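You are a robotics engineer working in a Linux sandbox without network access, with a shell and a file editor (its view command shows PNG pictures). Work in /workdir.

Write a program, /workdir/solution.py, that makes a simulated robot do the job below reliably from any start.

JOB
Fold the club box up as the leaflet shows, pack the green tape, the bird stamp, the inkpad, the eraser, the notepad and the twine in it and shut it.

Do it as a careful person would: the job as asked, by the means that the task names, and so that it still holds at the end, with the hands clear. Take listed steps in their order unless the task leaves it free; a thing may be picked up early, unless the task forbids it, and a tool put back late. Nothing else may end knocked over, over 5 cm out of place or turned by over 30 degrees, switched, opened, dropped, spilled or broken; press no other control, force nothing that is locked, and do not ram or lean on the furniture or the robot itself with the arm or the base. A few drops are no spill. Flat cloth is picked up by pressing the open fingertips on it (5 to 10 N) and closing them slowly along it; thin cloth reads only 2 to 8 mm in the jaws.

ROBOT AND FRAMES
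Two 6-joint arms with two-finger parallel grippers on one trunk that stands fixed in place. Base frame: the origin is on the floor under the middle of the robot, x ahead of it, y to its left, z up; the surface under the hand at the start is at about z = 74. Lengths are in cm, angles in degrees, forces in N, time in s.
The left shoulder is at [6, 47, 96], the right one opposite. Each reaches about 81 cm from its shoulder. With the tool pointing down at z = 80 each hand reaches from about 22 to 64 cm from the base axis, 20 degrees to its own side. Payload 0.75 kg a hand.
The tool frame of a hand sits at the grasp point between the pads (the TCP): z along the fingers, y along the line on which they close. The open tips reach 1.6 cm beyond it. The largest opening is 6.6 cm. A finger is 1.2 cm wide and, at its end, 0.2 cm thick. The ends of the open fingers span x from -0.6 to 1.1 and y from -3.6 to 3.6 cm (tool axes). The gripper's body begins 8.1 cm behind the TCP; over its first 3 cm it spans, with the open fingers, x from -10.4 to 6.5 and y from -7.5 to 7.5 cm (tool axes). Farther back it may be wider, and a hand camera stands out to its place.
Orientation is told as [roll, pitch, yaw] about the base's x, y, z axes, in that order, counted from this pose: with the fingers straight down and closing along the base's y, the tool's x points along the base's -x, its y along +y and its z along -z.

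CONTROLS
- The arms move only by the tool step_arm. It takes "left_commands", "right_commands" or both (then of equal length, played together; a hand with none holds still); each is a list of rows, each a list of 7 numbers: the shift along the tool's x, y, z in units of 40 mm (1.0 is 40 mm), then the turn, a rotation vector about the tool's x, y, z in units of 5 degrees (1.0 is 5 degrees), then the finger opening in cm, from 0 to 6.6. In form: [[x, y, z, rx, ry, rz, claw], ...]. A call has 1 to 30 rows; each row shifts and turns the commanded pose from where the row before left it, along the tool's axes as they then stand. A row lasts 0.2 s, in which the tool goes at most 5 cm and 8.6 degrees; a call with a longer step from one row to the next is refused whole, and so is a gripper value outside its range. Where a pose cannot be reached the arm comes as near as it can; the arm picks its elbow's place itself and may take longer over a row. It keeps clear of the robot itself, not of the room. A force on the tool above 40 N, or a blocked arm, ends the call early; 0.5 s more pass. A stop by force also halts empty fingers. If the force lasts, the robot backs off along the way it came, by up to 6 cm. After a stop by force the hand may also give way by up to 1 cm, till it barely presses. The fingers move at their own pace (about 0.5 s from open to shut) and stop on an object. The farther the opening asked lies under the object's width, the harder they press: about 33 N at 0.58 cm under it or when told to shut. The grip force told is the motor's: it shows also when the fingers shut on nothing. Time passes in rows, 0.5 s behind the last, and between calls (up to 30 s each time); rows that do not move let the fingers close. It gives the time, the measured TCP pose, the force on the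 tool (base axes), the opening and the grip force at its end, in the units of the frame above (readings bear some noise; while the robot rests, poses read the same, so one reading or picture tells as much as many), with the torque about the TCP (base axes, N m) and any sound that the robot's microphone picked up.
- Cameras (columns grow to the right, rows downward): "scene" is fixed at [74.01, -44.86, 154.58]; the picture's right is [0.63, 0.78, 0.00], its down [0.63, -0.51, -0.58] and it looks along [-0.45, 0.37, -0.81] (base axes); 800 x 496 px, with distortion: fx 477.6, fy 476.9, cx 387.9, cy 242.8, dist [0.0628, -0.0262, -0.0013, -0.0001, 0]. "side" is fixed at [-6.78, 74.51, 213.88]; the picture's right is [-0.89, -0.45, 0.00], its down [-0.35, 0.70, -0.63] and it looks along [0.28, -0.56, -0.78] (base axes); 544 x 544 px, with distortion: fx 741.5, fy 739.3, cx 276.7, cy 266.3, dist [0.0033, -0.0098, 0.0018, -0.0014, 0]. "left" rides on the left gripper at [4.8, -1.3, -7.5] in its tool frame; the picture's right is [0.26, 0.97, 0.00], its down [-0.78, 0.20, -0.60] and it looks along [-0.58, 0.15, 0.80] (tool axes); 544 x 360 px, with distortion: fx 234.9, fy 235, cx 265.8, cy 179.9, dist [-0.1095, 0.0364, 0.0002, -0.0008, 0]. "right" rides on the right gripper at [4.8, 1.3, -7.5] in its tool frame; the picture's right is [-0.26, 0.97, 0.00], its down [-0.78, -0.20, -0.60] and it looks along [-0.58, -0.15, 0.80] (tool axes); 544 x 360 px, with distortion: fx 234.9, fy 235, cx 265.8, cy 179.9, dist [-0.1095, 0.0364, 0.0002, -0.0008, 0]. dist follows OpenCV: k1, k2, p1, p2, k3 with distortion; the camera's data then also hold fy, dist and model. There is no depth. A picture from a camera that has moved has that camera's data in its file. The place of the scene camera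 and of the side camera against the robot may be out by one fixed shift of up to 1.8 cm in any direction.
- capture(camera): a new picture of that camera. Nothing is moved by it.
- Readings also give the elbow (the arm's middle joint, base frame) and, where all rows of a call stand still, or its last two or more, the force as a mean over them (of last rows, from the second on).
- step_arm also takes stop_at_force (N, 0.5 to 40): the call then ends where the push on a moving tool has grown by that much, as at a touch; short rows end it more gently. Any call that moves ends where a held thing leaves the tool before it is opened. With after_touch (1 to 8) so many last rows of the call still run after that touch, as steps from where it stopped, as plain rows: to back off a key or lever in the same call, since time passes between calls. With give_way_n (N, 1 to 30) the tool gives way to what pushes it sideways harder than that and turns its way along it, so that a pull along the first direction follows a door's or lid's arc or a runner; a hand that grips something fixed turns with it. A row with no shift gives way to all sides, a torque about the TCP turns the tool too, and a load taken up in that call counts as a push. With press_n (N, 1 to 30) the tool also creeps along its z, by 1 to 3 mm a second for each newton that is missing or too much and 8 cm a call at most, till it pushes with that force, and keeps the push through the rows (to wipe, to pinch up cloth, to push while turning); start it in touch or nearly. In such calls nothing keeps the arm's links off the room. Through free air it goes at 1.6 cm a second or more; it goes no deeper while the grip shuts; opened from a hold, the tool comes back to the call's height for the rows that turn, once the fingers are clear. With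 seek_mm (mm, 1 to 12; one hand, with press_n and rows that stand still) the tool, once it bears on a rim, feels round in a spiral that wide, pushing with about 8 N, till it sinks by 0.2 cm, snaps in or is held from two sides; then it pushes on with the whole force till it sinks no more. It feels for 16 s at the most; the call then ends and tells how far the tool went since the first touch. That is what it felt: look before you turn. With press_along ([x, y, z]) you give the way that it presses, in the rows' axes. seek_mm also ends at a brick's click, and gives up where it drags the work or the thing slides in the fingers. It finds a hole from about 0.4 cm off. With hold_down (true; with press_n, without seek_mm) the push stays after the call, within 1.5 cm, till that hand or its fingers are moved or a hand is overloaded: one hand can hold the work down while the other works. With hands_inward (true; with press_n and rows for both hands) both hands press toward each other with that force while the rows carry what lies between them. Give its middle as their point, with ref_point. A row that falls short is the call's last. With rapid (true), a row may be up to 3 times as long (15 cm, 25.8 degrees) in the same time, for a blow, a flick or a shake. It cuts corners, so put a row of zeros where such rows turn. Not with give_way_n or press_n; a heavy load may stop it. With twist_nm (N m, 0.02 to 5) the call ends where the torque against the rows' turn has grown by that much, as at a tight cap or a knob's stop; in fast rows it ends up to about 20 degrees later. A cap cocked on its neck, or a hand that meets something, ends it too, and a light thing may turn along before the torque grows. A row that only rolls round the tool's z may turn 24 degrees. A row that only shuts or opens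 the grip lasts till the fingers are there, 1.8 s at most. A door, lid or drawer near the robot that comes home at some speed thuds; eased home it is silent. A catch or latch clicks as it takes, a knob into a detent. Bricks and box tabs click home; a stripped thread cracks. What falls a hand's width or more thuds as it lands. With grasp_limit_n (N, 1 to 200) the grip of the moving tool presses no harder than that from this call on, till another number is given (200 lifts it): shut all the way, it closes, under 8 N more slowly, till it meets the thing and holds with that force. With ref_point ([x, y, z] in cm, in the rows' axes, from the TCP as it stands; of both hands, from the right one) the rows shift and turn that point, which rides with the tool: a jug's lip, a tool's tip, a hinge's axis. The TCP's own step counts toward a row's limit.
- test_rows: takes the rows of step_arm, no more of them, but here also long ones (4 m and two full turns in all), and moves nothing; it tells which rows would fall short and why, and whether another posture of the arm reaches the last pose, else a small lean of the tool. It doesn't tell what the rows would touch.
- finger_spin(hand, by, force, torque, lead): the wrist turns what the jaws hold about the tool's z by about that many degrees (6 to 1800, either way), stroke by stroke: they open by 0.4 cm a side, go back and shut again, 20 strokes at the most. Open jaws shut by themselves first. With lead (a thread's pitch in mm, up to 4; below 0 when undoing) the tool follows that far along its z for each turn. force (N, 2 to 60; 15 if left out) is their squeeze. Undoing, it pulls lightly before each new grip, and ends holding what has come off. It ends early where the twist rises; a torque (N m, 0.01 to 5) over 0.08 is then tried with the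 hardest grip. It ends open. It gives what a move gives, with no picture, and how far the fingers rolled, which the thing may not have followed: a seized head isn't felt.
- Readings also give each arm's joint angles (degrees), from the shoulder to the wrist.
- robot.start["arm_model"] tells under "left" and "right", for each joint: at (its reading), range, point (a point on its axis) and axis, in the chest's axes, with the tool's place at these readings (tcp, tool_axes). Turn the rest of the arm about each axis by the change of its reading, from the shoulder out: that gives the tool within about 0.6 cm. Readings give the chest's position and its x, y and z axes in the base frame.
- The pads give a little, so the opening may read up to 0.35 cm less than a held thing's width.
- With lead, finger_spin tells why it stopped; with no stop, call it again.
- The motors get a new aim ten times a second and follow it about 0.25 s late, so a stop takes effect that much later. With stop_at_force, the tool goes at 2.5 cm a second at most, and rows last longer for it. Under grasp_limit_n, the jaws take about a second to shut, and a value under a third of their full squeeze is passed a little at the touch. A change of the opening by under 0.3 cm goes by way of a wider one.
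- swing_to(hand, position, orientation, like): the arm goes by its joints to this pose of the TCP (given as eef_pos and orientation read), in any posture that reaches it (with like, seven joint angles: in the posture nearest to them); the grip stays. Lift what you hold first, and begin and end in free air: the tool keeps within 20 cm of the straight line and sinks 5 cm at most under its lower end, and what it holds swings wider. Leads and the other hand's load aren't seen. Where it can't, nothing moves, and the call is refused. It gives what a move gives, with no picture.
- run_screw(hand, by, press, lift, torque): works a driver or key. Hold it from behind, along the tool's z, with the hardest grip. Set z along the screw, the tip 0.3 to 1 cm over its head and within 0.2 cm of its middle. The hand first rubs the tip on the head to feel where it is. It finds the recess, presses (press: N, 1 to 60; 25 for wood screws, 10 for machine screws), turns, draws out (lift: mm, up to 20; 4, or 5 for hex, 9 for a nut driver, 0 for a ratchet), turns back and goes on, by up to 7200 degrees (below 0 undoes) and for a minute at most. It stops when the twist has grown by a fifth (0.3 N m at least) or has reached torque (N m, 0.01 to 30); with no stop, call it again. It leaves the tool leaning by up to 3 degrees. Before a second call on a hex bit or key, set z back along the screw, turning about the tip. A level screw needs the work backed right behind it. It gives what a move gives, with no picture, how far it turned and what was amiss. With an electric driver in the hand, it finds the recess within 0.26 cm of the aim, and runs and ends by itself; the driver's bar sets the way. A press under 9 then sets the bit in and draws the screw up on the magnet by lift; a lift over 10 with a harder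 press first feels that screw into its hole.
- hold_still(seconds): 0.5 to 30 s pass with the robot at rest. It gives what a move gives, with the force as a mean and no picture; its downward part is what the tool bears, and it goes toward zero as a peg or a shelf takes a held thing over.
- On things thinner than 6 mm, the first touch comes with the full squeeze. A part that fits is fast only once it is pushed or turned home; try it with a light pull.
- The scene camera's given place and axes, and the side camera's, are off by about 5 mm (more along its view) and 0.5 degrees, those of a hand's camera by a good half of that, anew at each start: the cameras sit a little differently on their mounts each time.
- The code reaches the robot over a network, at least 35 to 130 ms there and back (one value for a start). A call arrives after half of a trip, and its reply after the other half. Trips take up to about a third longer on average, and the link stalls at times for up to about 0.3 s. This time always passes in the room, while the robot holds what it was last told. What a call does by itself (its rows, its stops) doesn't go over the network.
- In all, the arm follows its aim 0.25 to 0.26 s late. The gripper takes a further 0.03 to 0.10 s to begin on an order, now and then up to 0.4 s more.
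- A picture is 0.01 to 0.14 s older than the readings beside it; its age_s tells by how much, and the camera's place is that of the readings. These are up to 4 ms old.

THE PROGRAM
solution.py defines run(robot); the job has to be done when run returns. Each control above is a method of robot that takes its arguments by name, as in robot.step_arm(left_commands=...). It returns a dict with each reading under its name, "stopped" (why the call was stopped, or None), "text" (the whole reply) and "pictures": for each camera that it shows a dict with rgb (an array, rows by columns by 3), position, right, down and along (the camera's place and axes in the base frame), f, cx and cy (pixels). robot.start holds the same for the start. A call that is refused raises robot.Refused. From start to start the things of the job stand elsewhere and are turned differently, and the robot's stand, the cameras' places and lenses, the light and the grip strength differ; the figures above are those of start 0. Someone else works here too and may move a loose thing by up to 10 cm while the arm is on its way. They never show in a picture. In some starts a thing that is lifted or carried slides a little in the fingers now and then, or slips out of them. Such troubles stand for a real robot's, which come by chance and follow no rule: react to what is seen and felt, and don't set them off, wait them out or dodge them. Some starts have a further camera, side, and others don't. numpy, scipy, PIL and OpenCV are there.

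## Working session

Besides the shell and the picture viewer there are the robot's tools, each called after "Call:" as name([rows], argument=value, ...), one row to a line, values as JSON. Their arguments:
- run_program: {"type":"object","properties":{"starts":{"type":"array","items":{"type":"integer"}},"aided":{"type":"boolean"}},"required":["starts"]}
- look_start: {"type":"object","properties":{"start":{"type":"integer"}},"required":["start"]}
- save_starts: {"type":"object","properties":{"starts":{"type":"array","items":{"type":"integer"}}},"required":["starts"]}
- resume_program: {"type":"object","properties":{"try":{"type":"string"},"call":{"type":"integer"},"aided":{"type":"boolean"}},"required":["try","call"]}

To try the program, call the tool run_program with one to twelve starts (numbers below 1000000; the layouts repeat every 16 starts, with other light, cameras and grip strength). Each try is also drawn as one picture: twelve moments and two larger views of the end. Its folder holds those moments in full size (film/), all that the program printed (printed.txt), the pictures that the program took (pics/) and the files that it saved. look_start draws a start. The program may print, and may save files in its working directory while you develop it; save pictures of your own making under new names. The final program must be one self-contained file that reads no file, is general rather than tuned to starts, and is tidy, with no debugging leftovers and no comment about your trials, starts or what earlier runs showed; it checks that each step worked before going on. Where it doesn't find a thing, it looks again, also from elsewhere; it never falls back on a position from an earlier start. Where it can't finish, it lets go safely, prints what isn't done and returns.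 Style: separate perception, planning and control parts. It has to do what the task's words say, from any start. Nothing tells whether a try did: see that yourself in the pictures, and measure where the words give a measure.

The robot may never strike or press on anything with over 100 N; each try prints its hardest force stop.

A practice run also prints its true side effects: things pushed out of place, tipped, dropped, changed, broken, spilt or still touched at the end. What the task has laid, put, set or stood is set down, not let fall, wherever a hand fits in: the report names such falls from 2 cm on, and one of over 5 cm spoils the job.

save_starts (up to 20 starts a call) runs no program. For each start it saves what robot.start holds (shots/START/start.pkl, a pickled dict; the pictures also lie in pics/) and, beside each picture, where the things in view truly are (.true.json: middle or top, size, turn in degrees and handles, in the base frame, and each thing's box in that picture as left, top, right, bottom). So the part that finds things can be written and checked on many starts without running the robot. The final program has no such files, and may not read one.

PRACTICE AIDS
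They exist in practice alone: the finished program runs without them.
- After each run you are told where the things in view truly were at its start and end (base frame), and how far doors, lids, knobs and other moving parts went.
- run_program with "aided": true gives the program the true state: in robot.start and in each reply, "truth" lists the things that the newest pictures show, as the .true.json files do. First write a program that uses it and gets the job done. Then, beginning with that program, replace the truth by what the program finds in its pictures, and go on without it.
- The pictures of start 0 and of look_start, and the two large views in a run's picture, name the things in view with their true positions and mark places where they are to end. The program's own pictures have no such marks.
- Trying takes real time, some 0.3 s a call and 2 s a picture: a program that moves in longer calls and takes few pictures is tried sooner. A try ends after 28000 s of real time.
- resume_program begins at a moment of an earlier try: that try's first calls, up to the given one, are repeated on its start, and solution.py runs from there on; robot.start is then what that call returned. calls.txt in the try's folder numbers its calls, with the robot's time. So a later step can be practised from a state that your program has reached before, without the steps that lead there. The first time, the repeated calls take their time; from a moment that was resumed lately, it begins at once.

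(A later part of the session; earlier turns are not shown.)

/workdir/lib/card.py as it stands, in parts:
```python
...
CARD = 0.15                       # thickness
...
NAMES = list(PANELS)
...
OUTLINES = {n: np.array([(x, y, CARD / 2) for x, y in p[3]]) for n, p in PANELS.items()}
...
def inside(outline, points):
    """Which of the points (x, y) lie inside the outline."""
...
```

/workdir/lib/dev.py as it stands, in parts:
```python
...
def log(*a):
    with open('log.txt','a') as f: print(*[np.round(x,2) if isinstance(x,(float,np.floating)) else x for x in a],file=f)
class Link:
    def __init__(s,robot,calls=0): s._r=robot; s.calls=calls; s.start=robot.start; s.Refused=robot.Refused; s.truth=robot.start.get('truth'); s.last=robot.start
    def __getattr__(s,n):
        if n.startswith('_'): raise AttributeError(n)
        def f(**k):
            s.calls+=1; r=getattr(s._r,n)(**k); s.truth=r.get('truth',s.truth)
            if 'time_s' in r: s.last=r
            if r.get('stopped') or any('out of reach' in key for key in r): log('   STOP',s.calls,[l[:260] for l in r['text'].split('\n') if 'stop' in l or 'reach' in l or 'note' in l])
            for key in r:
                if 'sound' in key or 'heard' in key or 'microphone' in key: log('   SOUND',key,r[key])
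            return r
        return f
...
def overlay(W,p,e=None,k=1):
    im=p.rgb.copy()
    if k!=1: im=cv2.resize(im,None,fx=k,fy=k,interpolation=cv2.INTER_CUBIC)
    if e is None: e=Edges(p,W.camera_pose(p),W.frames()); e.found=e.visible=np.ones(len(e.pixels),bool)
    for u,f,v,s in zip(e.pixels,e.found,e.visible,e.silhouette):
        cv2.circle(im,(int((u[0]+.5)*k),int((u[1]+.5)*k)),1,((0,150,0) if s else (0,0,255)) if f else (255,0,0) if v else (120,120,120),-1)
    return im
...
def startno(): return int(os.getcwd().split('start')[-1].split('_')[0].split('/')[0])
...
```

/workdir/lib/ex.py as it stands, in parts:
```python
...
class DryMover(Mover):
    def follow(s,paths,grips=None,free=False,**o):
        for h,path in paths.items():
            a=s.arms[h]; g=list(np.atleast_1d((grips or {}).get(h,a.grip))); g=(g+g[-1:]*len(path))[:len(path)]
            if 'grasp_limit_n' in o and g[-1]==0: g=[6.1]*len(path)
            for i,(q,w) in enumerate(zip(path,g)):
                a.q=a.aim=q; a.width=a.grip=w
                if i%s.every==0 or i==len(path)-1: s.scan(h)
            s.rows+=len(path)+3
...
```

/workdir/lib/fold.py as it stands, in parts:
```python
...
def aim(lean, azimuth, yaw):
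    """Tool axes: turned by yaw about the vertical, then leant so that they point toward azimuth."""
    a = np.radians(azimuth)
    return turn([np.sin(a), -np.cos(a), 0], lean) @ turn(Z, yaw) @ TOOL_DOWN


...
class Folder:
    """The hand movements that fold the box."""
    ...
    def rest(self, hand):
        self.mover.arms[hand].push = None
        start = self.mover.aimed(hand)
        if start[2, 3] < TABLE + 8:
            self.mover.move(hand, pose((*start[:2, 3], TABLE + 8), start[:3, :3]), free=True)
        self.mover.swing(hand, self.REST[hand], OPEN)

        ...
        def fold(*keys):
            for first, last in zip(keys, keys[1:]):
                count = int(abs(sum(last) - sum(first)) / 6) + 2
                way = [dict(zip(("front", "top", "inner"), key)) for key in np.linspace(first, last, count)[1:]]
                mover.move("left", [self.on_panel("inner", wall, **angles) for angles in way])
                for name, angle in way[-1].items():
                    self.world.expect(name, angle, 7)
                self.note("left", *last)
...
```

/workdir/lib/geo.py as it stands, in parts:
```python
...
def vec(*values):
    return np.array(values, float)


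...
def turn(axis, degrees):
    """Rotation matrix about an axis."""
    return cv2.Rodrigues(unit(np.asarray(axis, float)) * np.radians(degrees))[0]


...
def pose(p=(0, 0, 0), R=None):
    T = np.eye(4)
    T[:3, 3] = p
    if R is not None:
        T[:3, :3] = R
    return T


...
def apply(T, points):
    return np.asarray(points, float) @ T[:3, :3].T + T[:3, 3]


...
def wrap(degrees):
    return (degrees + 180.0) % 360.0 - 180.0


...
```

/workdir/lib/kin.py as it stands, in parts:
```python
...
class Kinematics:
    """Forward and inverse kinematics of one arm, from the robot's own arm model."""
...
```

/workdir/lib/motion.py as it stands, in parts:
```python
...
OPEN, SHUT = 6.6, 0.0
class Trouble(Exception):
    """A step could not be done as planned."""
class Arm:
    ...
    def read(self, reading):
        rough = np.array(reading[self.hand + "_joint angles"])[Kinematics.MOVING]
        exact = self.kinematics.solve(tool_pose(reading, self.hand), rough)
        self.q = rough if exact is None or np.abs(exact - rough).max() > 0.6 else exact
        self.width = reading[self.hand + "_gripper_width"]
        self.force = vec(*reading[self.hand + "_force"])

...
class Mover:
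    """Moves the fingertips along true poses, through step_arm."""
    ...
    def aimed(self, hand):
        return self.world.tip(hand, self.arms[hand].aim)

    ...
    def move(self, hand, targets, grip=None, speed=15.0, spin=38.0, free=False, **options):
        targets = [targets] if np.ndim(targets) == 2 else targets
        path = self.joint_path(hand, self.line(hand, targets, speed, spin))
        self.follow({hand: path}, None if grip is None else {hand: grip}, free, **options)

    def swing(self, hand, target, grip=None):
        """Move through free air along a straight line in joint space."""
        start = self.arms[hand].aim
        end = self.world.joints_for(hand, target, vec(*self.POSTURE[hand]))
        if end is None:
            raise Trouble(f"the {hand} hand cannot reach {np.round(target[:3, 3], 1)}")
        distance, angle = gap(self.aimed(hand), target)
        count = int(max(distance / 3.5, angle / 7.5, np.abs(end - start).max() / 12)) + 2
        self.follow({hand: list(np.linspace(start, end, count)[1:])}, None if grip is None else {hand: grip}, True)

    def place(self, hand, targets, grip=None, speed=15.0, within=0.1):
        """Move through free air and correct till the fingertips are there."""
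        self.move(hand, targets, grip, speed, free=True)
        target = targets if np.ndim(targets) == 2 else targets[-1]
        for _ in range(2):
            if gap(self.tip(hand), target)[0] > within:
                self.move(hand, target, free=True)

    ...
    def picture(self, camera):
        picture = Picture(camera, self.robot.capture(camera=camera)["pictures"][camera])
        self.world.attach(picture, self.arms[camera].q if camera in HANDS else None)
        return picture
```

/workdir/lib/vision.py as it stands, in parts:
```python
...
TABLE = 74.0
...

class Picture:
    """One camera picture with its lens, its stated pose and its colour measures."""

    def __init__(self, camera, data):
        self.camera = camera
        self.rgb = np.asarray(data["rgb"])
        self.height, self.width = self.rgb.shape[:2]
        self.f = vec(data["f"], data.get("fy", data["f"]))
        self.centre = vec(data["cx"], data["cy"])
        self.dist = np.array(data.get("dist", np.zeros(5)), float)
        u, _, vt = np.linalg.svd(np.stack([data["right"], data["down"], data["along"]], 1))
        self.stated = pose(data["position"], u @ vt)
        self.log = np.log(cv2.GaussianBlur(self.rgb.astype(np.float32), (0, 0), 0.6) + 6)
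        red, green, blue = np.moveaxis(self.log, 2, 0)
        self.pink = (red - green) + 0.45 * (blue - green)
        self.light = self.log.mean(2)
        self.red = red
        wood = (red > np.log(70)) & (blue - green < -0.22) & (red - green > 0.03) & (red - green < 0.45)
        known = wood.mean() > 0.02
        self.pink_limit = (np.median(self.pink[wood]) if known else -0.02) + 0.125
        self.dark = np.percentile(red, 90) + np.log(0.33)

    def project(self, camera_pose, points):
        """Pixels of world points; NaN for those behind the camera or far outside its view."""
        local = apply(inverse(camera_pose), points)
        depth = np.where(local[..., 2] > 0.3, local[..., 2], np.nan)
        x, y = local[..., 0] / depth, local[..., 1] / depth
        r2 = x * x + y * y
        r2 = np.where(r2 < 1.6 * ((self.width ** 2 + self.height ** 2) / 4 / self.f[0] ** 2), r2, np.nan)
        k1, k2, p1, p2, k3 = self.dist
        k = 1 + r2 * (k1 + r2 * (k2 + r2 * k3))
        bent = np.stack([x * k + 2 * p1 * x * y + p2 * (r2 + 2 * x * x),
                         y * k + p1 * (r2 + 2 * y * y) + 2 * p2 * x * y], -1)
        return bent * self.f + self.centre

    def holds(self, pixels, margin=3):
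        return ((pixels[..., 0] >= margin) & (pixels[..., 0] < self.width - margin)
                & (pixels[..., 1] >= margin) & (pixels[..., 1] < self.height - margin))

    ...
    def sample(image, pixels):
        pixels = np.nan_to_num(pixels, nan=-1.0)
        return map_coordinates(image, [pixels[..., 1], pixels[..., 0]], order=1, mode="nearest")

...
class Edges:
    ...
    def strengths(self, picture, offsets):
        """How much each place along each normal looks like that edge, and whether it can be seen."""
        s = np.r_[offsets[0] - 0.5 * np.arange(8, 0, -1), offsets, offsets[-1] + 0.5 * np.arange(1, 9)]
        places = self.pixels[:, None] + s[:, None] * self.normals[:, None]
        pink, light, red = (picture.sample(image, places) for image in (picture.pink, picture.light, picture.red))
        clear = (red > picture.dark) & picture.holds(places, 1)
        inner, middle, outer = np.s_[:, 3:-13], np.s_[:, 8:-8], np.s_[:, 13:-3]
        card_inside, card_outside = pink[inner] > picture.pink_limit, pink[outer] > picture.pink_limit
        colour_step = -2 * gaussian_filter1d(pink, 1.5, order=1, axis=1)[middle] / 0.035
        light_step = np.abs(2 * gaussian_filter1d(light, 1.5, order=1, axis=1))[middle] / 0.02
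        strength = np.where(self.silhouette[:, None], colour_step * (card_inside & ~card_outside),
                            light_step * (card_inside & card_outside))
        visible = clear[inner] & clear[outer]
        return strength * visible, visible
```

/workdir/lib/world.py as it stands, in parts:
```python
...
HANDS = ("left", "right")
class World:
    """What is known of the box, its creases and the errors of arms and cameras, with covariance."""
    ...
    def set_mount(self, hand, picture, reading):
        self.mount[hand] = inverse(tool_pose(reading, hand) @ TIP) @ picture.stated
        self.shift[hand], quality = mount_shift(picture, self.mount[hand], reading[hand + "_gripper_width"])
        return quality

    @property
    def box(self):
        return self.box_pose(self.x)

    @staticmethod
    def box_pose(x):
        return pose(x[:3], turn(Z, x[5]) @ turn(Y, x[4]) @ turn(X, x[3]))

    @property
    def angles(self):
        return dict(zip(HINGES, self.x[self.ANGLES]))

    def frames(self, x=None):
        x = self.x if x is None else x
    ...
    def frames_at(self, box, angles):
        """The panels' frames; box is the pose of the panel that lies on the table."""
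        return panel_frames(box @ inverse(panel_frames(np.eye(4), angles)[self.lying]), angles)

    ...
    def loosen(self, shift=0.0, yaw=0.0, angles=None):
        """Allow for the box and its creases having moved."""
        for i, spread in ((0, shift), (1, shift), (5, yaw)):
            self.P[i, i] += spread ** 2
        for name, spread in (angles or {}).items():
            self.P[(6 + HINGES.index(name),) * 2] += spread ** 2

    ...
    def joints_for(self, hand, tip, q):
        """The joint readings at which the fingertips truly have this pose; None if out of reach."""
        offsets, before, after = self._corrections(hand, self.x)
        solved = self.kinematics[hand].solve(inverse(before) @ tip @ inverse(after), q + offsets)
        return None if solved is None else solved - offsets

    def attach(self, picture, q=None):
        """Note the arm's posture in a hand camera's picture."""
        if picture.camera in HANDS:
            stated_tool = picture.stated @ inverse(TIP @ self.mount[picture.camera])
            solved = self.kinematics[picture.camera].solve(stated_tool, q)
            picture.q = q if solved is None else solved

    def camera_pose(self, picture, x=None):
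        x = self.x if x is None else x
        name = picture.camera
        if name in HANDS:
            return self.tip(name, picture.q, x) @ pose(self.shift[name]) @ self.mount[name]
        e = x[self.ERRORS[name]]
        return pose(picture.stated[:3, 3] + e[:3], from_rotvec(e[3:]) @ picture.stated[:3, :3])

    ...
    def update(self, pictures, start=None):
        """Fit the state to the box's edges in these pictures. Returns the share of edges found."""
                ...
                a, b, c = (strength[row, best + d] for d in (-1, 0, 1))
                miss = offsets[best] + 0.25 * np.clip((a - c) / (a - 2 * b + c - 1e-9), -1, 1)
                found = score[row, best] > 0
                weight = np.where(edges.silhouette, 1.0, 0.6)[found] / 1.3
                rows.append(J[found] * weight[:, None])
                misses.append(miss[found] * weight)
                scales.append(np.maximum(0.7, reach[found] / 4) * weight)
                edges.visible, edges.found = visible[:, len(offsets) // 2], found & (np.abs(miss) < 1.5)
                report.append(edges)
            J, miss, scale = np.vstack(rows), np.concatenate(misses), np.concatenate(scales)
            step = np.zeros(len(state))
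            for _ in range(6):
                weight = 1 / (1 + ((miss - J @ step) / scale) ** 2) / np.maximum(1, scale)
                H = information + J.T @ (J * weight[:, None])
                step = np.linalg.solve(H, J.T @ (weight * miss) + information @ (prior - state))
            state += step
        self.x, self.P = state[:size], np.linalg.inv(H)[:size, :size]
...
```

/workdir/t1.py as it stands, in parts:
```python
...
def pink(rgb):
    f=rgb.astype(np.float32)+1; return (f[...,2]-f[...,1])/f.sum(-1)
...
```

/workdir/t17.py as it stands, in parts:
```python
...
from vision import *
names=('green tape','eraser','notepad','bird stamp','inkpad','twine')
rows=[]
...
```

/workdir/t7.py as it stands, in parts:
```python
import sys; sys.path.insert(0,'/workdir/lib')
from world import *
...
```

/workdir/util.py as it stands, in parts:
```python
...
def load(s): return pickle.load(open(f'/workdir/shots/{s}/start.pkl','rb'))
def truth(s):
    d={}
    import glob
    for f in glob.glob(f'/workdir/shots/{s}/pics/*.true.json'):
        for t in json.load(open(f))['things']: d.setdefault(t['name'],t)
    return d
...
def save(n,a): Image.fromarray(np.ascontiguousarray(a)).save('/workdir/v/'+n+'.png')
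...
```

View /workdir/v/a.png

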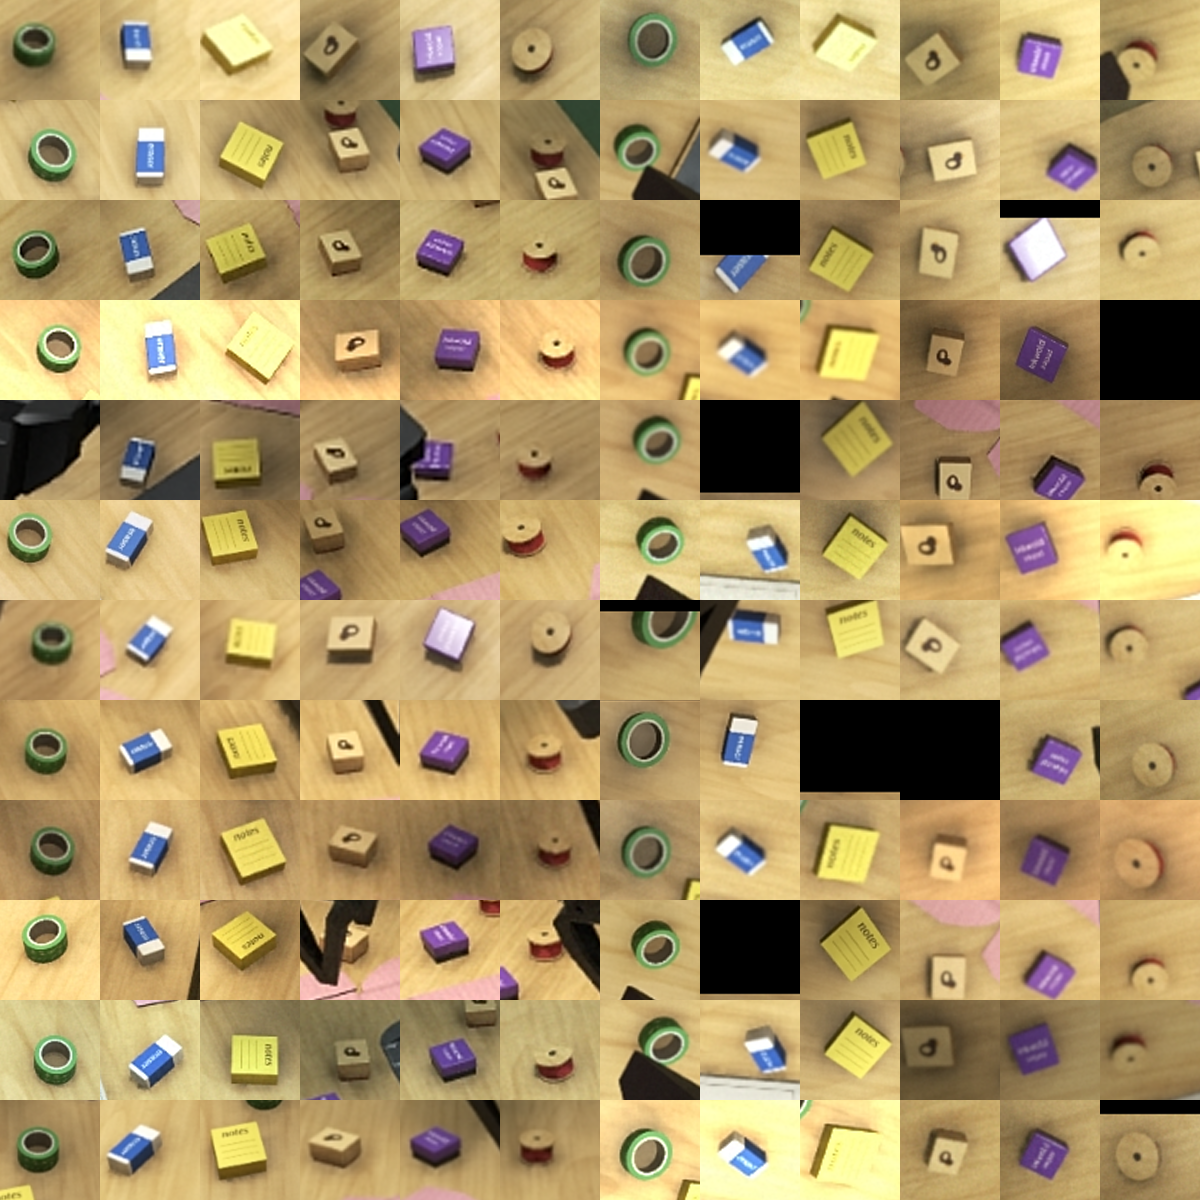

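```bash
cd /workdir && python3 - <<'E'
s=open('lib/card.py').read()
s+='''

def surface_samples(name, step=1.4):
    """Points spread over a panel."""
    outline = OUTLINES[name]
    low, high = outline.min(0), outline.max(0)
    counts = np.maximum(1, np.round((high - low)[:2] / step)).astype(int)
    x, y = (low[i] + (np.arange(n) + 0.5) / n * (high - low)[i] for i, n in enumerate(counts))
    points = np.stack(np.meshgrid(x, y, [CARD / 2]), -1).reshape(-1, 3)
    return points[inside(outline, points)]


SURFACES = {name: surface_samples(name) for name in NAMES}
'''
open('lib/card.py','w').write(s)
s=open('lib/vision.py').read()
s=s.replace('''class Picture:
''','''class Grid:
    """Square cells over a part of the table; rows run along x and columns along y."""

    def __init__(self, low, high, cell):
        self.low, self.cell = vec(*low), cell
        self.xy = np.stack(np.meshgrid(*(np.arange(a, b, cell) for a, b in zip(low, high)), indexing="ij"), -1)
        self.shape = self.xy.shape[:2]

    def index(self, points):
        cells = np.round((np.asarray(points)[..., :2] - self.low) / self.cell).astype(int)
        return tuple(np.moveaxis(np.clip(cells, 0, np.array(self.shape) - 1), -1, 0))

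    def best(self, score):
        """The place and the value of the highest cell."""
        cell = np.unravel_index(np.argmax(score), self.shape)
        return self.xy[cell], float(score[cell])


TABLE_GRID = Grid((4, -72), (90, 62), 0.5)


class Picture:
''')
s=s.replace('''    def holds(self''','''    def from_above(self, camera_pose, image, grid, height, fill=0.0):
        """An image of this picture, laid out on the level plane at a height above the table."""
        pixels = self.project(camera_pose, np.dstack([grid.xy, np.full(grid.shape, TABLE + height)]))
        return cv2.remap(image.astype(np.float32), np.nan_to_num(pixels, nan=-9.0).astype(np.float32), None,
                         cv2.INTER_LINEAR, borderValue=(fill,) * 3)

    def holds(self''')
open('lib/vision.py','w').write(s)
s=open('lib/world.py').read()
s=s.replace('''    @staticmethod
    def _twists''','''    def search_box(self, pictures):
        """The likeliest places (x, y, yaw) of the box in its present shape, by where the pictures are pink."""
        frames = self.frames_at(np.eye(4), self.angles)
        points = np.vstack([apply(frames[name], SURFACES[name]) for name in NAMES])
        levels = np.round(points[:, 2] / 1.5).astype(int)
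        margin, grid = 60, TABLE_GRID
        views = {level: np.pad(sum(p.from_above(self.camera_pose(p), np.sign(p.pink - p.pink_limit) * (p.red > p.dark),
                                                grid, 1.5 * level) for p in pictures), margin) for level in set(levels)}
        places = []
        for yaw in range(0, 360, 4):
            cells = np.round(points @ turn(Z, yaw).T / grid.cell).astype(int) + margin
            score = sum(views[level][i:i + grid.shape[0], j:j + grid.shape[1]] for (i, j, _), level in zip(cells, levels))
            (x, y), value = grid.best(score)
            places.append((value, x, y, wrap(yaw)))
        places.sort(reverse=True)
        rival = next(place for place in places if abs(wrap(place[3] - places[0][3])) > 60)
        return [places[0][1:], rival[1:]]

    def find_box(self, pictures):
        """Look for the box all over the table. Returns the share of its edges that is then found."""
        x, P, fits = self.x.copy(), self.P.copy(), []
        for place in self.search_box(pictures):
            self.x, self.P = x.copy(), P.copy()
            self.x[[0, 1, 5]] = place
            self.loosen(2.0, 5.0)
            fits.append((self.update(pictures), self.x, self.P, self.edges))
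        share, self.x, self.P, self.edges = max(fits, key=lambda fit: fit[0])
        self.fits = [fit[0] for fit in fits]
        return share

    @staticmethod
    def _twists''')
open('lib/world.py','w').write(s)
E
cat > t18.py <<'E'
import sys,os,time; sys.path[:0]=['lib']
from util import *
from dev import *
from multiprocessing import Pool
def one(s):
    st=load(s); t=truth(s)['club box']; W=World(st); t0=time.process_time()
    pics=[Picture(c,p) for c,p in st['pictures'].items() if c!='side' or s%2]
    qs=[]
    for p in pics:
        if p.camera in HANDS: qs.append(W.set_mount(p.camera,p,st)); W.attach(p,np.array(st[p.camera+'_joint angles'])[Kinematics.MOVING])
    q=W.find_box(pics)
    return '%2d mount %s fits %s err %s per-pic %s %.1fs'%(s,np.round(qs,2),np.round(W.fits,2),np.round([W.x[0]-t['centre'][0],W.x[1]-t['centre'][1],wrap(W.x[5]-t['yaw']-90)],1),[(int(e.found.sum()),int((e.visible|e.found).sum())) for e in W.edges],time.process_time()-t0)
if __name__=='__main__':
    with Pool(4) as p: print('\n'.join(p.map(one,sorted(map(int,os.listdir('shots'))))))
E
nproc; OMP_NUM_THREADS=1 python3 t18.py
```

```text
2
 0 mount [0.98 1.  ] fits [0.95 0.34] err [-0.3  0.   0.3] per-pic [(263, 281), (141, 148), (118, 121)] 2.4s
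 1 mount [1. 1.] fits [0.87 0.36] err [ 0.1  0.3 -0.3] per-pic [(289, 322), (124, 127), (112, 119), (184, 243)] 2.7s
 2 mount [0.98 1.  ] fits [0.91 0.37] err [-0.1  0.4  0.5] per-pic [(277, 302), (108, 112), (90, 107)] 2.6s
 3 mount [1. 1.] fits [0.83 0.35] err [-0.5  0.5 -0.4] per-pic [(284, 314), (224, 238), (86, 119), (135, 209)] 2.8s
 4 mount [1. 1.] fits [0.81 0.29] err [-0.2  0.1  0.2] per-pic [(227, 273), (119, 122), (81, 132)] 2.4s
 5 mount [1.   0.98] fits [0.82 0.34] err [ 0.6 -0.5  0.2] per-pic [(252, 296), (51, 53), (29, 82), (203, 224)] 3.0s
 6 mount [1. 1.] fits [0.95 0.3 ] err [-0.5  0.2 -0.2] per-pic [(200, 212), (69, 73), (111, 113)] 2.4s
 7 mount [1. 1.] fits [0.86 0.3 ] err [-0.   0.  -0.2] per-pic [(264, 290), (77, 80), (140, 149), (201, 271)] 2.8s
 8 mount [1. 1.] fits [0.79 0.28] err [-0.7  0.   0.4] per-pic [(176, 261), (87, 87), (133, 154)] 2.2s
 9 mount [1. 1.] fits [0.79 0.32] err [-0.6 -0.3 -0.3] per-pic [(230, 270), (94, 94), (152, 183), (100, 182)] 2.8s
10 mount [1. 1.] fits [0.84 0.36] err [-0.5  0.5 -0.1] per-pic [(194, 262), (158, 161), (137, 159)] 2.3s
11 mount [1. 1.] fits [0.83 0.33] err [-0.5  0.  -0. ] per-pic [(264, 306), (139, 147), (146, 176), (164, 232)] 2.6s
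12 mount [1. 1.] fits [0.88 0.34] err [-0.9 -0.  -0.5] per-pic [(279, 320), (164, 193), (129, 139)] 2.6s
13 mount [0.83 1.  ] fits [0.72 0.25] err [ 0.3  0.2 -0.3] per-pic [(274, 314), (16, 171), (143, 159), (214, 257)] 2.4s
14 mount [1. 1.] fits [0.85 0.39] err [-0.   0.4 -0.1] per-pic [(290, 330), (61, 72), (166, 208)] 2.0s
15 mount [0.95 0.69] fits [0.93 0.36] err [ 0.1  0.2 -0.3] per-pic [(278, 319), (58, 58), (163, 170), (262, 274)] 2.5s
16 mount [1. 1.] fits [0.79 0.33] err [-0.7 -0.2 -0.4] per-pic [(225, 233), (8, 78), (127, 142)] 2.1s
17 mount [1. 1.] fits [0.92 0.36] err [-0.6  0.3 -0.3] per-pic [(271, 296), (95, 97), (43, 52), (192, 211)] 2.2s
18 mount [0.95 1.  ] fits [0.9  0.38] err [0.1 0.5 0.6] per-pic [(287, 332), (189, 196), (159, 181)] 2.3s
19 mount [1.   0.88] fits [0.93 0.36] err [-0.4  0.4 -0.3] per-pic [(253, 268), (156, 165), (166, 166), (237, 277)] 2.4s
20 mount [1. 1.] fits [0.91 0.34] err [-0.4  0.1 -0.3] per-pic [(226, 259), (101, 102), (94, 100)] 2.0s
21 mount [1. 1.] fits [0.94 0.35] err [-0.1  0.7  0.1] per-pic [(214, 236), (138, 142), (50, 53), (273, 288)] 2.7s
22 mount [1. 1.] fits [0.85 0.34] err [-0.3 -0.3  0.2] per-pic [(214, 282), (95, 99), (132, 139)] 2.0s
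23 mount [1. 1.] fits [0.64 0.27] err [-0.7 -0.4 -0.3] per-pic [(16, 300), (116, 120), (142, 149), (293, 322)] 2.5s
24 mount [1.   0.95] fits [0.91 0.36] err [-0.3  0.4 -0.2] per-pic [(233, 266), (129, 134), (92, 97)] 2.0s
25 mount [1. 1.] fits [0.8  0.26] err [-0.8 -0.2 -0.5] per-pic [(209, 248), (92, 95), (159, 176), (203, 312)] 2.3s
26 mount [1. 1.] fits [0.9  0.34] err [-0.3  0.1 -0.6] per-pic [(288, 328), (107, 109), (133, 152)] 2.3s
27 mount [1. 1.] fits [0.87 0.36] err [-0.8  0.  -0.1] per-pic [(244, 286), (91, 92), (157, 192), (250, 279)] 2.6s
28 mount [1. 1.] fits [0.93 0.33] err [-0.7  0.1 -0.2] per-pic [(285, 308), (123, 126), (167, 187)] 2.3s
29 mount [1.   0.95] fits [0.83 0.32] err [-0.4  0.5 -0.4] per-pic [(256, 300), (120, 124), (133, 161), (231, 302)] 2.5s
30 mount [1. 1.] fits [0.89 0.32] err [-0.4  0.1 -0. ] per-pic [(276, 313), (90, 91), (177, 206)] 2.0s
31 mount [1. 1.] fits [0.87 0.34] err [-0.1 -0.1 -0.5] per-pic [(270, 281), (125, 136), (170, 178), (193, 274)] 2.7s
33 mount [1. 1.] fits [0.85 0.33] err [ 0.2  0.8 -0.7] per-pic [(247, 314), (96, 98), (158, 184), (271, 312)] 2.5s
40 mount [1. 1.] fits [0.78 0.31] err [0.1 0.3 0.1] per-pic [(242, 300), (105, 107), (62, 115)] 2.2s
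42 mount [1.   0.98] fits [0.96 0.39] err [-1.   0.4 -0.2] per-pic [(262, 270), (215, 221), (131, 140)] 2.3s
58 mount [1. 1.] fits [0.92 0.31] err [-0.4  0.3 -0.5] per-pic [(273, 314), (156, 159), (111, 114)] 2.2s
```

```bash
cd /workdir && cat > t19.py <<'E'
import sys,os,time; sys.path[:0]=['lib']
from util import *
from dev import *
ims=[]
for s,k in ((23,0),(16,1),(13,1),(5,2),(8,0),(40,2)):
    st=load(s); W=World(st)
    pics=[Picture(c,p) for c,p in st['pictures'].items() if c!='side' or s%2]
    for p in pics:
        if p.camera in HANDS: W.set_mount(p.camera,p,st); W.attach(p,np.array(st[p.camera+'_joint angles'])[Kinematics.MOVING])
    W.find_box(pics); p=pics[k]; a=overlay(W,p,W.edges[k]); m=((p.pink>p.pink_limit)*(p.red>p.dark)*255).astype(np.uint8)
    for b in (a,np.dstack([m]*3)): ims.append(cv2.resize(b,(480,310),interpolation=cv2.INTER_AREA))
save('a',grid(ims,4))
E
python3 t19.py
```

```text
(no output)
```

View /workdir/v/a.png

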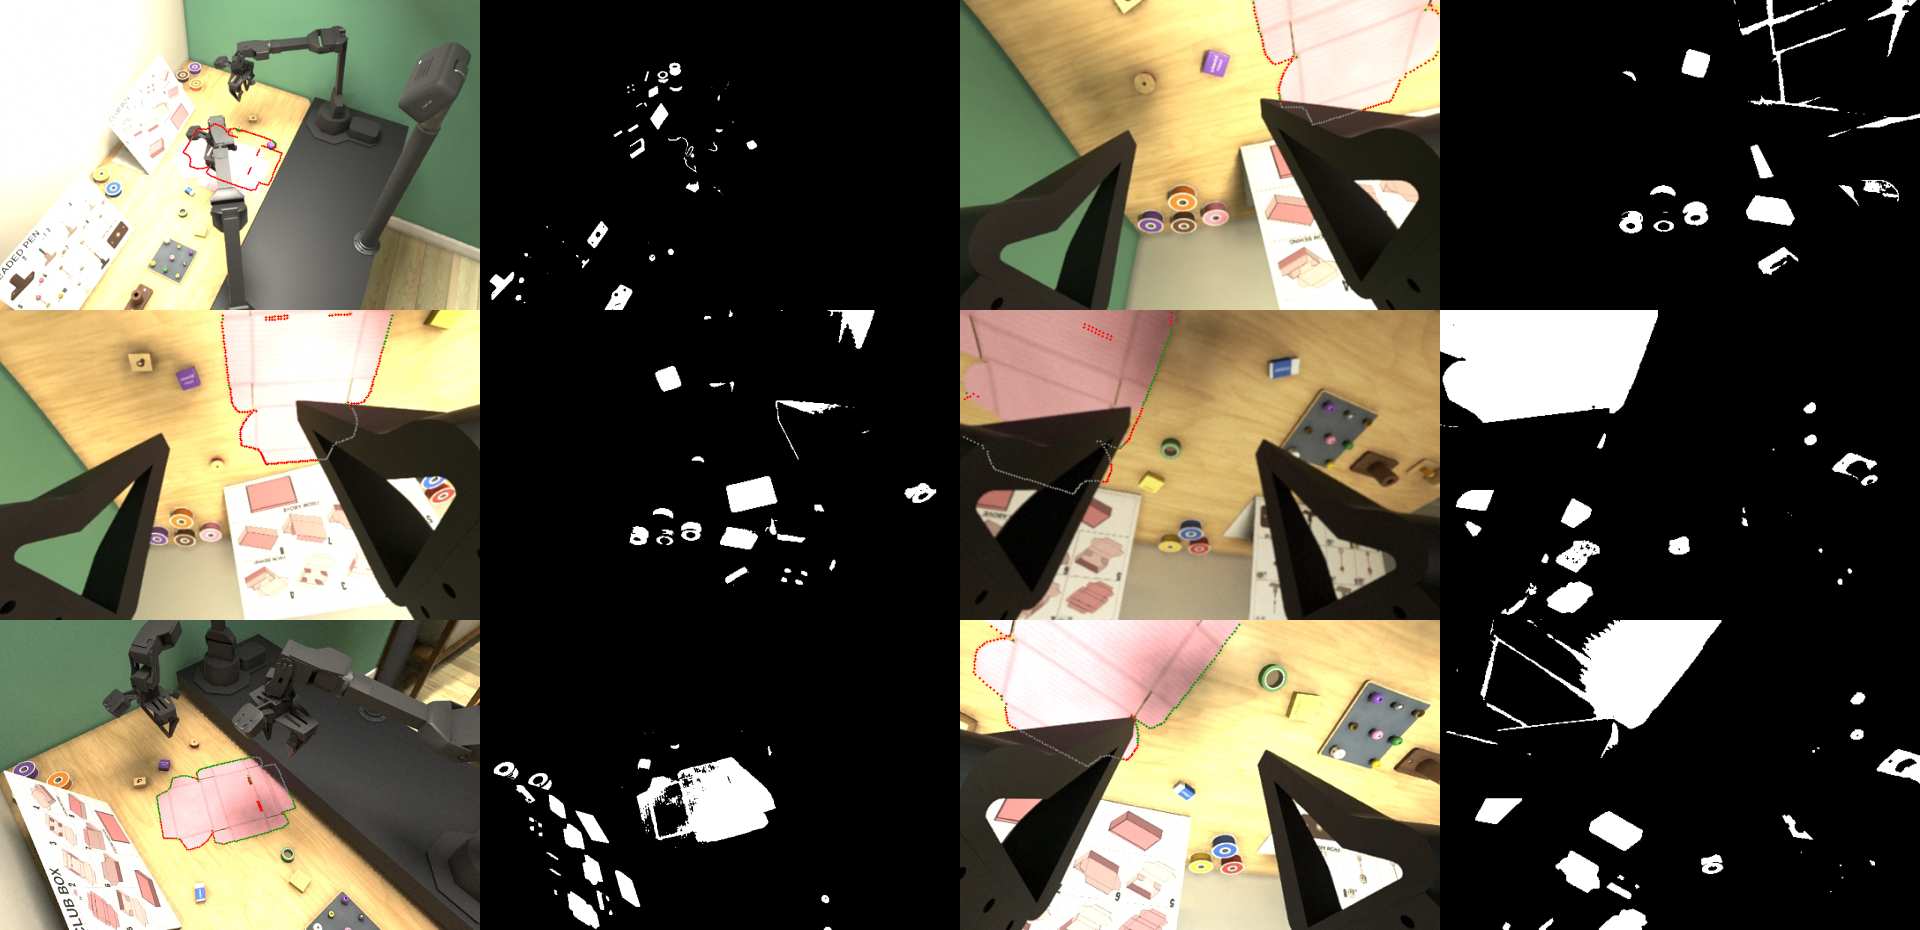

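```bash
cd /workdir && python3 - <<'E'
s=open('lib/vision.py').read()
i=s.index('        self.log = np.log('); j=s.index('    def project(')
s=s[:i]+'''        self._measure_colours()

    def _measure_colours(self):
        """Colours against the table's wood. pink is above zero on card, also where it is overexposed."""
        smooth = cv2.GaussianBlur(self.rgb.astype(np.float32), (0, 0), 0.6)
        red, green, blue = np.moveaxis(np.log(smooth + 6), 2, 0)
        warm, cool = red - green, blue - green
        wood = (red > np.log(70)) & (cool < -0.22) & (warm > 0.03) & (warm < 0.45) & (smooth[..., 0] < 245)
        wood_warm, wood_cool = (np.median(warm[wood]), np.median(cool[wood])) if wood.mean() > 0.01 else (0.2, -0.5)
        self.warm, self.cool = warm - wood_warm, cool - wood_cool
        self.glare = ramp(smooth[..., 0], 236, 252)
        glaring = 0.7 * (cool - (wood_cool + 0.27) - ramp(smooth[..., 1], 236, 254) * (-0.05 - wood_cool - 0.27))
        self.pink = (1 - self.glare) * (self.warm + 0.45 * self.cool - 0.125) + self.glare * glaring
        self.light = (red + green + blue) / 3
        self.lit = (red > np.percentile(red, 90) + np.log(0.33)).astype(np.float32)

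'''+s[j:]
s=s.replace('''class Grid:''','''def ramp(values, low, high):
    return np.clip((values - low) / (high - low), 0, 1)


class Grid:''')
s=s.replace('''pink, light, red = (picture.sample(image, places) for image in (picture.pink, picture.light, picture.red))
        clear = (red > picture.dark) & picture.holds(places, 1)''','''pink, light, lit = (picture.sample(image, places) for image in (picture.pink, picture.light, picture.lit))
        clear = (lit > 0.5) & picture.holds(places, 1)''')
s=s.replace("pink[inner] > picture.pink_limit, pink[outer] > picture.pink_limit","pink[inner] > 0, pink[outer] > 0")
open('lib/vision.py','w').write(s)
s=open('lib/world.py').read()
s=s.replace('''        views = {level: np.pad(sum(p.from_above(self.camera_pose(p), np.sign(p.pink - p.pink_limit) * (p.red > p.dark),
                                                grid, 1.5 * level) for p in pictures), margin) for level in set(levels)}''','''        evidence = [(p, p.lit * np.where(p.pink > 0, 1 - 0.6 * p.glare, -1)) for p in pictures]
        views = {level: np.pad(sum(p.from_above(self.camera_pose(p), image, grid, 1.5 * level) for p, image in evidence), margin)
                 for level in set(levels)}''')
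open('lib/world.py','w').write(s)
E
sed -i 's/((p.pink>p.pink_limit)\*(p.red>p.dark)\*255)/((p.pink>0)*p.lit*255)/' t19.py; python3 t19.py; OMP_NUM_THREADS=1 python3 t18.py | awk '{$2="";$3="";$4="";print}' | cut -c1-110
```

```text
0    ] fits [0.95 0.35] err [-0.3 0. 0.3] per-pic [(262, 280), (143, 149), (117, 120)] 2.1s
1    fits [0.87 0.37] err [ 0.1 0.3 -0.4] per-pic [(284, 322), (124, 127), (113, 119), (185, 242)] 2.1s
2    ] fits [0.91 0.37] err [-0.1 0.3 0.5] per-pic [(277, 302), (108, 112), (90, 107)] 2.0s
3    fits [0.83 0.33] err [-0.5 0.6 -0.4] per-pic [(284, 314), (223, 237), (86, 119), (137, 211)] 2.2s
4    fits [0.89 0.32] err [-0.2 -0. 0.1] per-pic [(225, 273), (119, 122), (126, 131)] 2.0s
5    fits [0.81 0.34] err [ 0.6 -0.5 0.2] per-pic [(252, 296), (51, 53), (28, 81), (202, 224)] 2.1s
6    fits [0.95 0.31] err [-0.5 0.2 -0.2] per-pic [(200, 212), (69, 74), (111, 113)] 1.8s
7    fits [0.87 0.3 ] err [-0. 0. -0.2] per-pic [(265, 290), (77, 80), (141, 150), (201, 270)] 2.2s
8    fits [0.9 0.31] err [-0.7 -0. 0.2] per-pic [(231, 260), (87, 87), (131, 154)] 2.3s
9    fits [0.79 0.32] err [-0.6 -0.4 -0.3] per-pic [(229, 270), (94, 94), (152, 182), (100, 180)] 2.3s
10    fits [0.84 0.36] err [-0.5 0.5 -0.1] per-pic [(193, 261), (158, 161), (137, 159)] 2.0s
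11    fits [0.82 0.33] err [-0.5 0. -0. ] per-pic [(264, 306), (139, 147), (144, 176), (164, 233)] 2.9s
12    fits [0.87 0.33] err [-0.9 -0.1 -0.5] per-pic [(274, 317), (164, 193), (127, 139)] 1.9s
13    ] fits [0.87 0.3 ] err [ 0.1 0.3 -0.4] per-pic [(273, 314), (155, 170), (142, 157), (214, 256)] 2.4s
14    fits [0.86 0.4 ] err [-0.2 0.4 -0.1] per-pic [(289, 329), (71, 73), (166, 208)] 1.9s
15    fits [0.93 0.36] err [ 0.1 0.2 -0.3] per-pic [(277, 318), (58, 58), (163, 170), (262, 274)] 2.2s
16    fits [0.95 0.35] err [-0.2 0.2 -0.2] per-pic [(224, 231), (82, 85), (132, 143)] 1.7s
17    fits [0.91 0.36] err [-0.6 0.3 -0.3] per-pic [(270, 296), (95, 97), (42, 52), (194, 212)] 2.0s
18    ] fits [0.89 0.37] err [0.1 0.6 0.6] per-pic [(286, 331), (189, 196), (156, 182)] 2.3s
19    fits [0.93 0.36] err [-0.4 0.4 -0.3] per-pic [(253, 268), (156, 165), (166, 166), (237, 277)] 2.4s
20    fits [0.91 0.32] err [-0.4 0.1 -0.4] per-pic [(226, 260), (101, 103), (94, 100)] 2.1s
21    fits [0.94 0.35] err [-0.1 0.7 0.1] per-pic [(214, 236), (137, 142), (50, 52), (273, 288)] 2.2s
22    fits [0.85 0.33] err [-0.3 -0.3 0.2] per-pic [(214, 282), (95, 99), (131, 138)] 1.8s
23    fits [0.78 0.34] err [-0.5 -0.1 -0. ] per-pic [(126, 280), (116, 120), (140, 148), (293, 321)] 2.0s
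24    fits [0.92 0.36] err [-0.3 0.4 -0.2] per-pic [(235, 267), (129, 134), (92, 97)] 1.7s
25    fits [0.79 0.26] err [-0.8 -0.2 -0.5] per-pic [(209, 248), (91, 94), (156, 175), (203, 312)] 2.0s
26    fits [0.9 0.34] err [-0.3 0.1 -0.6] per-pic [(292, 328), (106, 108), (134, 152)] 1.7s
27    fits [0.87 0.36] err [-0.8 0. -0.1] per-pic [(244, 286), (91, 92), (157, 192), (250, 279)] 2.2s
28    fits [0.92 0.33] err [-0.7 0.1 -0.1] per-pic [(283, 307), (123, 126), (167, 187)] 1.8s
29    fits [0.84 0.32] err [-0.4 0.5 -0.4] per-pic [(257, 300), (120, 124), (133, 161), (230, 300)] 1.9s
30    fits [0.88 0.32] err [-0.4 0.1 -0. ] per-pic [(273, 313), (90, 91), (173, 206)] 1.8s
31    fits [0.87 0.34] err [-0.1 -0.1 -0.5] per-pic [(271, 281), (126, 136), (170, 178), (194, 275)] 2.1s
33    fits [0.85 0.33] err [ 0.2 0.8 -0.7] per-pic [(248, 312), (96, 98), (157, 184), (273, 312)] 2.0s
40    fits [0.87 0.34] err [-0.2 0.3 0.1] per-pic [(242, 301), (106, 108), (109, 116)] 1.8s
42    fits [0.96 0.39] err [-1. 0.4 -0.3] per-pic [(261, 269), (215, 221), (129, 140)] 1.8s
58    fits [0.92 0.32] err [-0.4 0.2 -0.5] per-pic [(273, 314), (156, 159), (111, 114)] 1.7s
```

View /workdir/v/a.png

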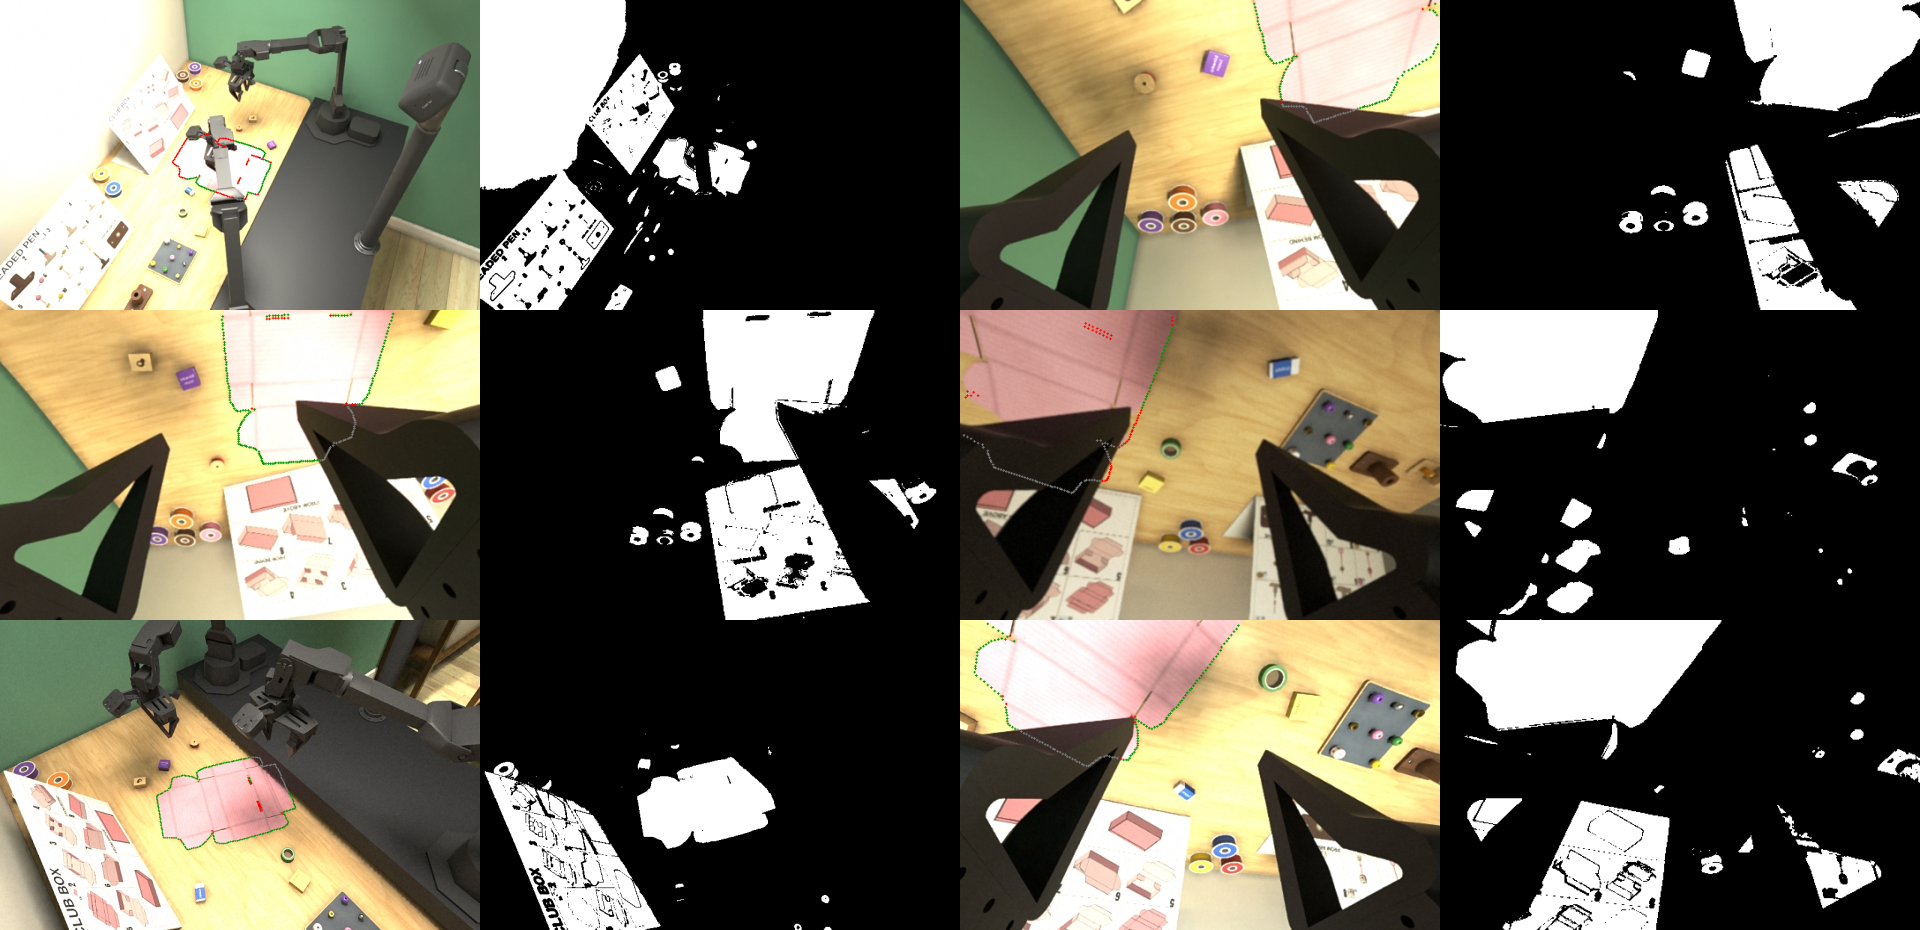

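```bash
cd /workdir && python3 - <<'E'
s=open('lib/world.py').read()
s=s.replace('''            fits.append((self.update(pictures), self.x, self.P, self.edges))
        share, self.x, self.P, self.edges = max(fits, key=lambda fit: fit[0])
        self.fits = [fit[0] for fit in fits]
        return share
''','''            prior = self.x.copy(), self.P.copy()
            fits.append((self.update(pictures), *prior))
        _, self.x, self.P = max(fits, key=lambda fit: fit[0])
        return self.fit(pictures)

    def fit(self, pictures):
        """Update the state from those pictures in which the box's edges are matched. Returns their share."""
        prior, pictures = (self.x.copy(), self.P.copy()), list(pictures)
        while pictures:
            share = self.update(pictures)
            shares = [(edges.found.sum() + 6) / ((edges.visible | edges.found).sum() + 6) for edges in self.edges]
            if min(shares) > 0.5:
                return share
            self.x, self.P = prior[0].copy(), prior[1].copy()
            del pictures[int(np.argmin(shares))]
        return 0.0
''')
s=s.replace("                report.append(edges)","                edges.picture = picture\n                report.append(edges)")
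open('lib/world.py','w').write(s)
s=open('lib/motion.py').read()
i=s.index('    def swing('); j=s.index('    def place(')
s=s[:i]+'''    def swing(self, targets, grip=None):
        """Move one hand or both through free air, along straight lines in joint space."""
        paths = {}
        for hand, target in targets.items():
            start = self.arms[hand].aim
            end = self.world.joints_for(hand, target, vec(*self.POSTURE[hand]))
            if end is None:
                raise Trouble(f"the {hand} hand cannot reach {np.round(target[:3, 3], 1)}")
            distance, angle = gap(self.aimed(hand), target)
            count = int(max(distance / 3.5, angle / 7.5, np.abs(end - start).max() / 12)) + 2
            paths[hand] = list(np.linspace(start, end, count)[1:])
        self.follow(paths, None if grip is None else dict.fromkeys(paths, grip), True)

'''+s[j:]
open('lib/motion.py','w').write(s)
s=open('lib/fold.py').read()
s=s.replace("self.mover.swing(hand, self.REST[hand], OPEN)","self.mover.swing({hand: self.REST[hand]}, OPEN)")
open('lib/fold.py','w').write(s)
s=open('lib/dev.py').read()
s=s.replace("class Link:","""def _gs(p): return {k:v for k,v in p.__dict__.items() if k in ('camera','rgb','height','width','f','centre','dist','stated','q','pose')}
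def _ss(p,d): p.__dict__.update(d); p._measure_colours()
Picture.__getstate__=_gs; Picture.__setstate__=_ss
def _wgs(w): return {k:v for k,v in w.__dict__.items() if k!='edges'}
World.__getstate__=_wgs
class Link:""")
open('lib/dev.py','w').write(s)
E
cat > solution.py <<'E'
import sys; sys.path[:0]=['/workdir/lib','/workdir']
from ex import *
SURVEY=[(((30,2,13),aim(25,-65,-60)),((33,-26,13),aim(15,60,50))),
        (((27,22,16),aim(0,0,0)),((27,-36,16),aim(0,0,0))),
        (((43,18,14),aim(10,-20,0)),((44,-32,14),aim(10,20,0))),
        (((34,2,10),aim(25,-70,20)),((36,-20,10),aim(15,60,-20)))]
NAMES6=('green tape','eraser','notepad','bird stamp','inkpad','twine')
@guard
def run(robot):
    link=Link(robot); st=robot.start; W=World(st); M=Mover(link,W,st); T={}
    def tr():
        for t in link.truth or []: T[t['name']]=t
    pics=[Picture(c,p) for c,p in st['pictures'].items()]; tr()
    for p in pics:
        if p.camera in HANDS: W.set_mount(p.camera,p,st); W.attach(p,M.arms[p.camera].q)
    def rep(q): t=T['club box']; log(link.calls,q,np.round([W.x[0]-t['centre'][0],W.x[1]-t['centre'][1],wrap(W.x[5]-t['yaw']-90)],2),[(e.picture.camera,int(e.found.sum()),int((e.visible|e.found).sum())) for e in W.edges])
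    rep(W.find_box(pics)); fixed=[c for c in st['pictures'] if c not in HANDS]
    for k,pair in enumerate(SURVEY):
        M.swing({h:pose(vec(*p)+TABLE*Z,R) for h,(p,R) in zip(HANDS,pair)},OPEN)
        ps=[]
        for c in ['left','right']+(fixed if k in(1,2) else []): ps.append(M.picture(c)); tr()
        rep(W.fit(ps)); pics+=ps
    M.swing({h:Folder.REST[h] for h in HANDS})
    close=[]; rng=np.random.default_rng(startno())
    for n in NAMES6:
        if n not in T: log('no truth',n); continue
        h='left' if n in NAMES6[:3] else 'right'; c=vec(*T[n]['centre'])+np.r_[rng.uniform(-1.2,1.2,2),0]
        d=c-W.kinematics[h].shoulder; az=np.degrees(np.arctan2(d[1],d[0]))
        for back,yaw in ((9,az*.5),(5,az+rng.uniform(-50,50))):
            for lean in (0,12,24,34,42,48):
                P=pose(c,aim(lean,az,yaw))@pose((0,0,-back)); P=pose((0,0,max(0,79.5-P[2,3])))@P
                if np.linalg.norm(apply(P,[-.6,0,-21.6])-W.kinematics[h].shoulder)<58: break
            if back==9: M.move(h,pose((0,0,max(0,84-M.aimed(h)[2,3])))@M.aimed(h),free=True); M.swing({h:pose(2*Z)@P})
            else: M.move(h,P,free=True)
            close.append((n,M.picture(h))); tr()
        if n=='notepad': M.move(h,pose(6*Z)@M.aimed(h),free=True); M.swing({h:Folder.REST[h]})
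    pickle.dump((W,pics,close,T),open('/workdir/data/survey%d.pk'%startno(),'wb'))
E
mkdir -p data
```

```text
(no output)
```

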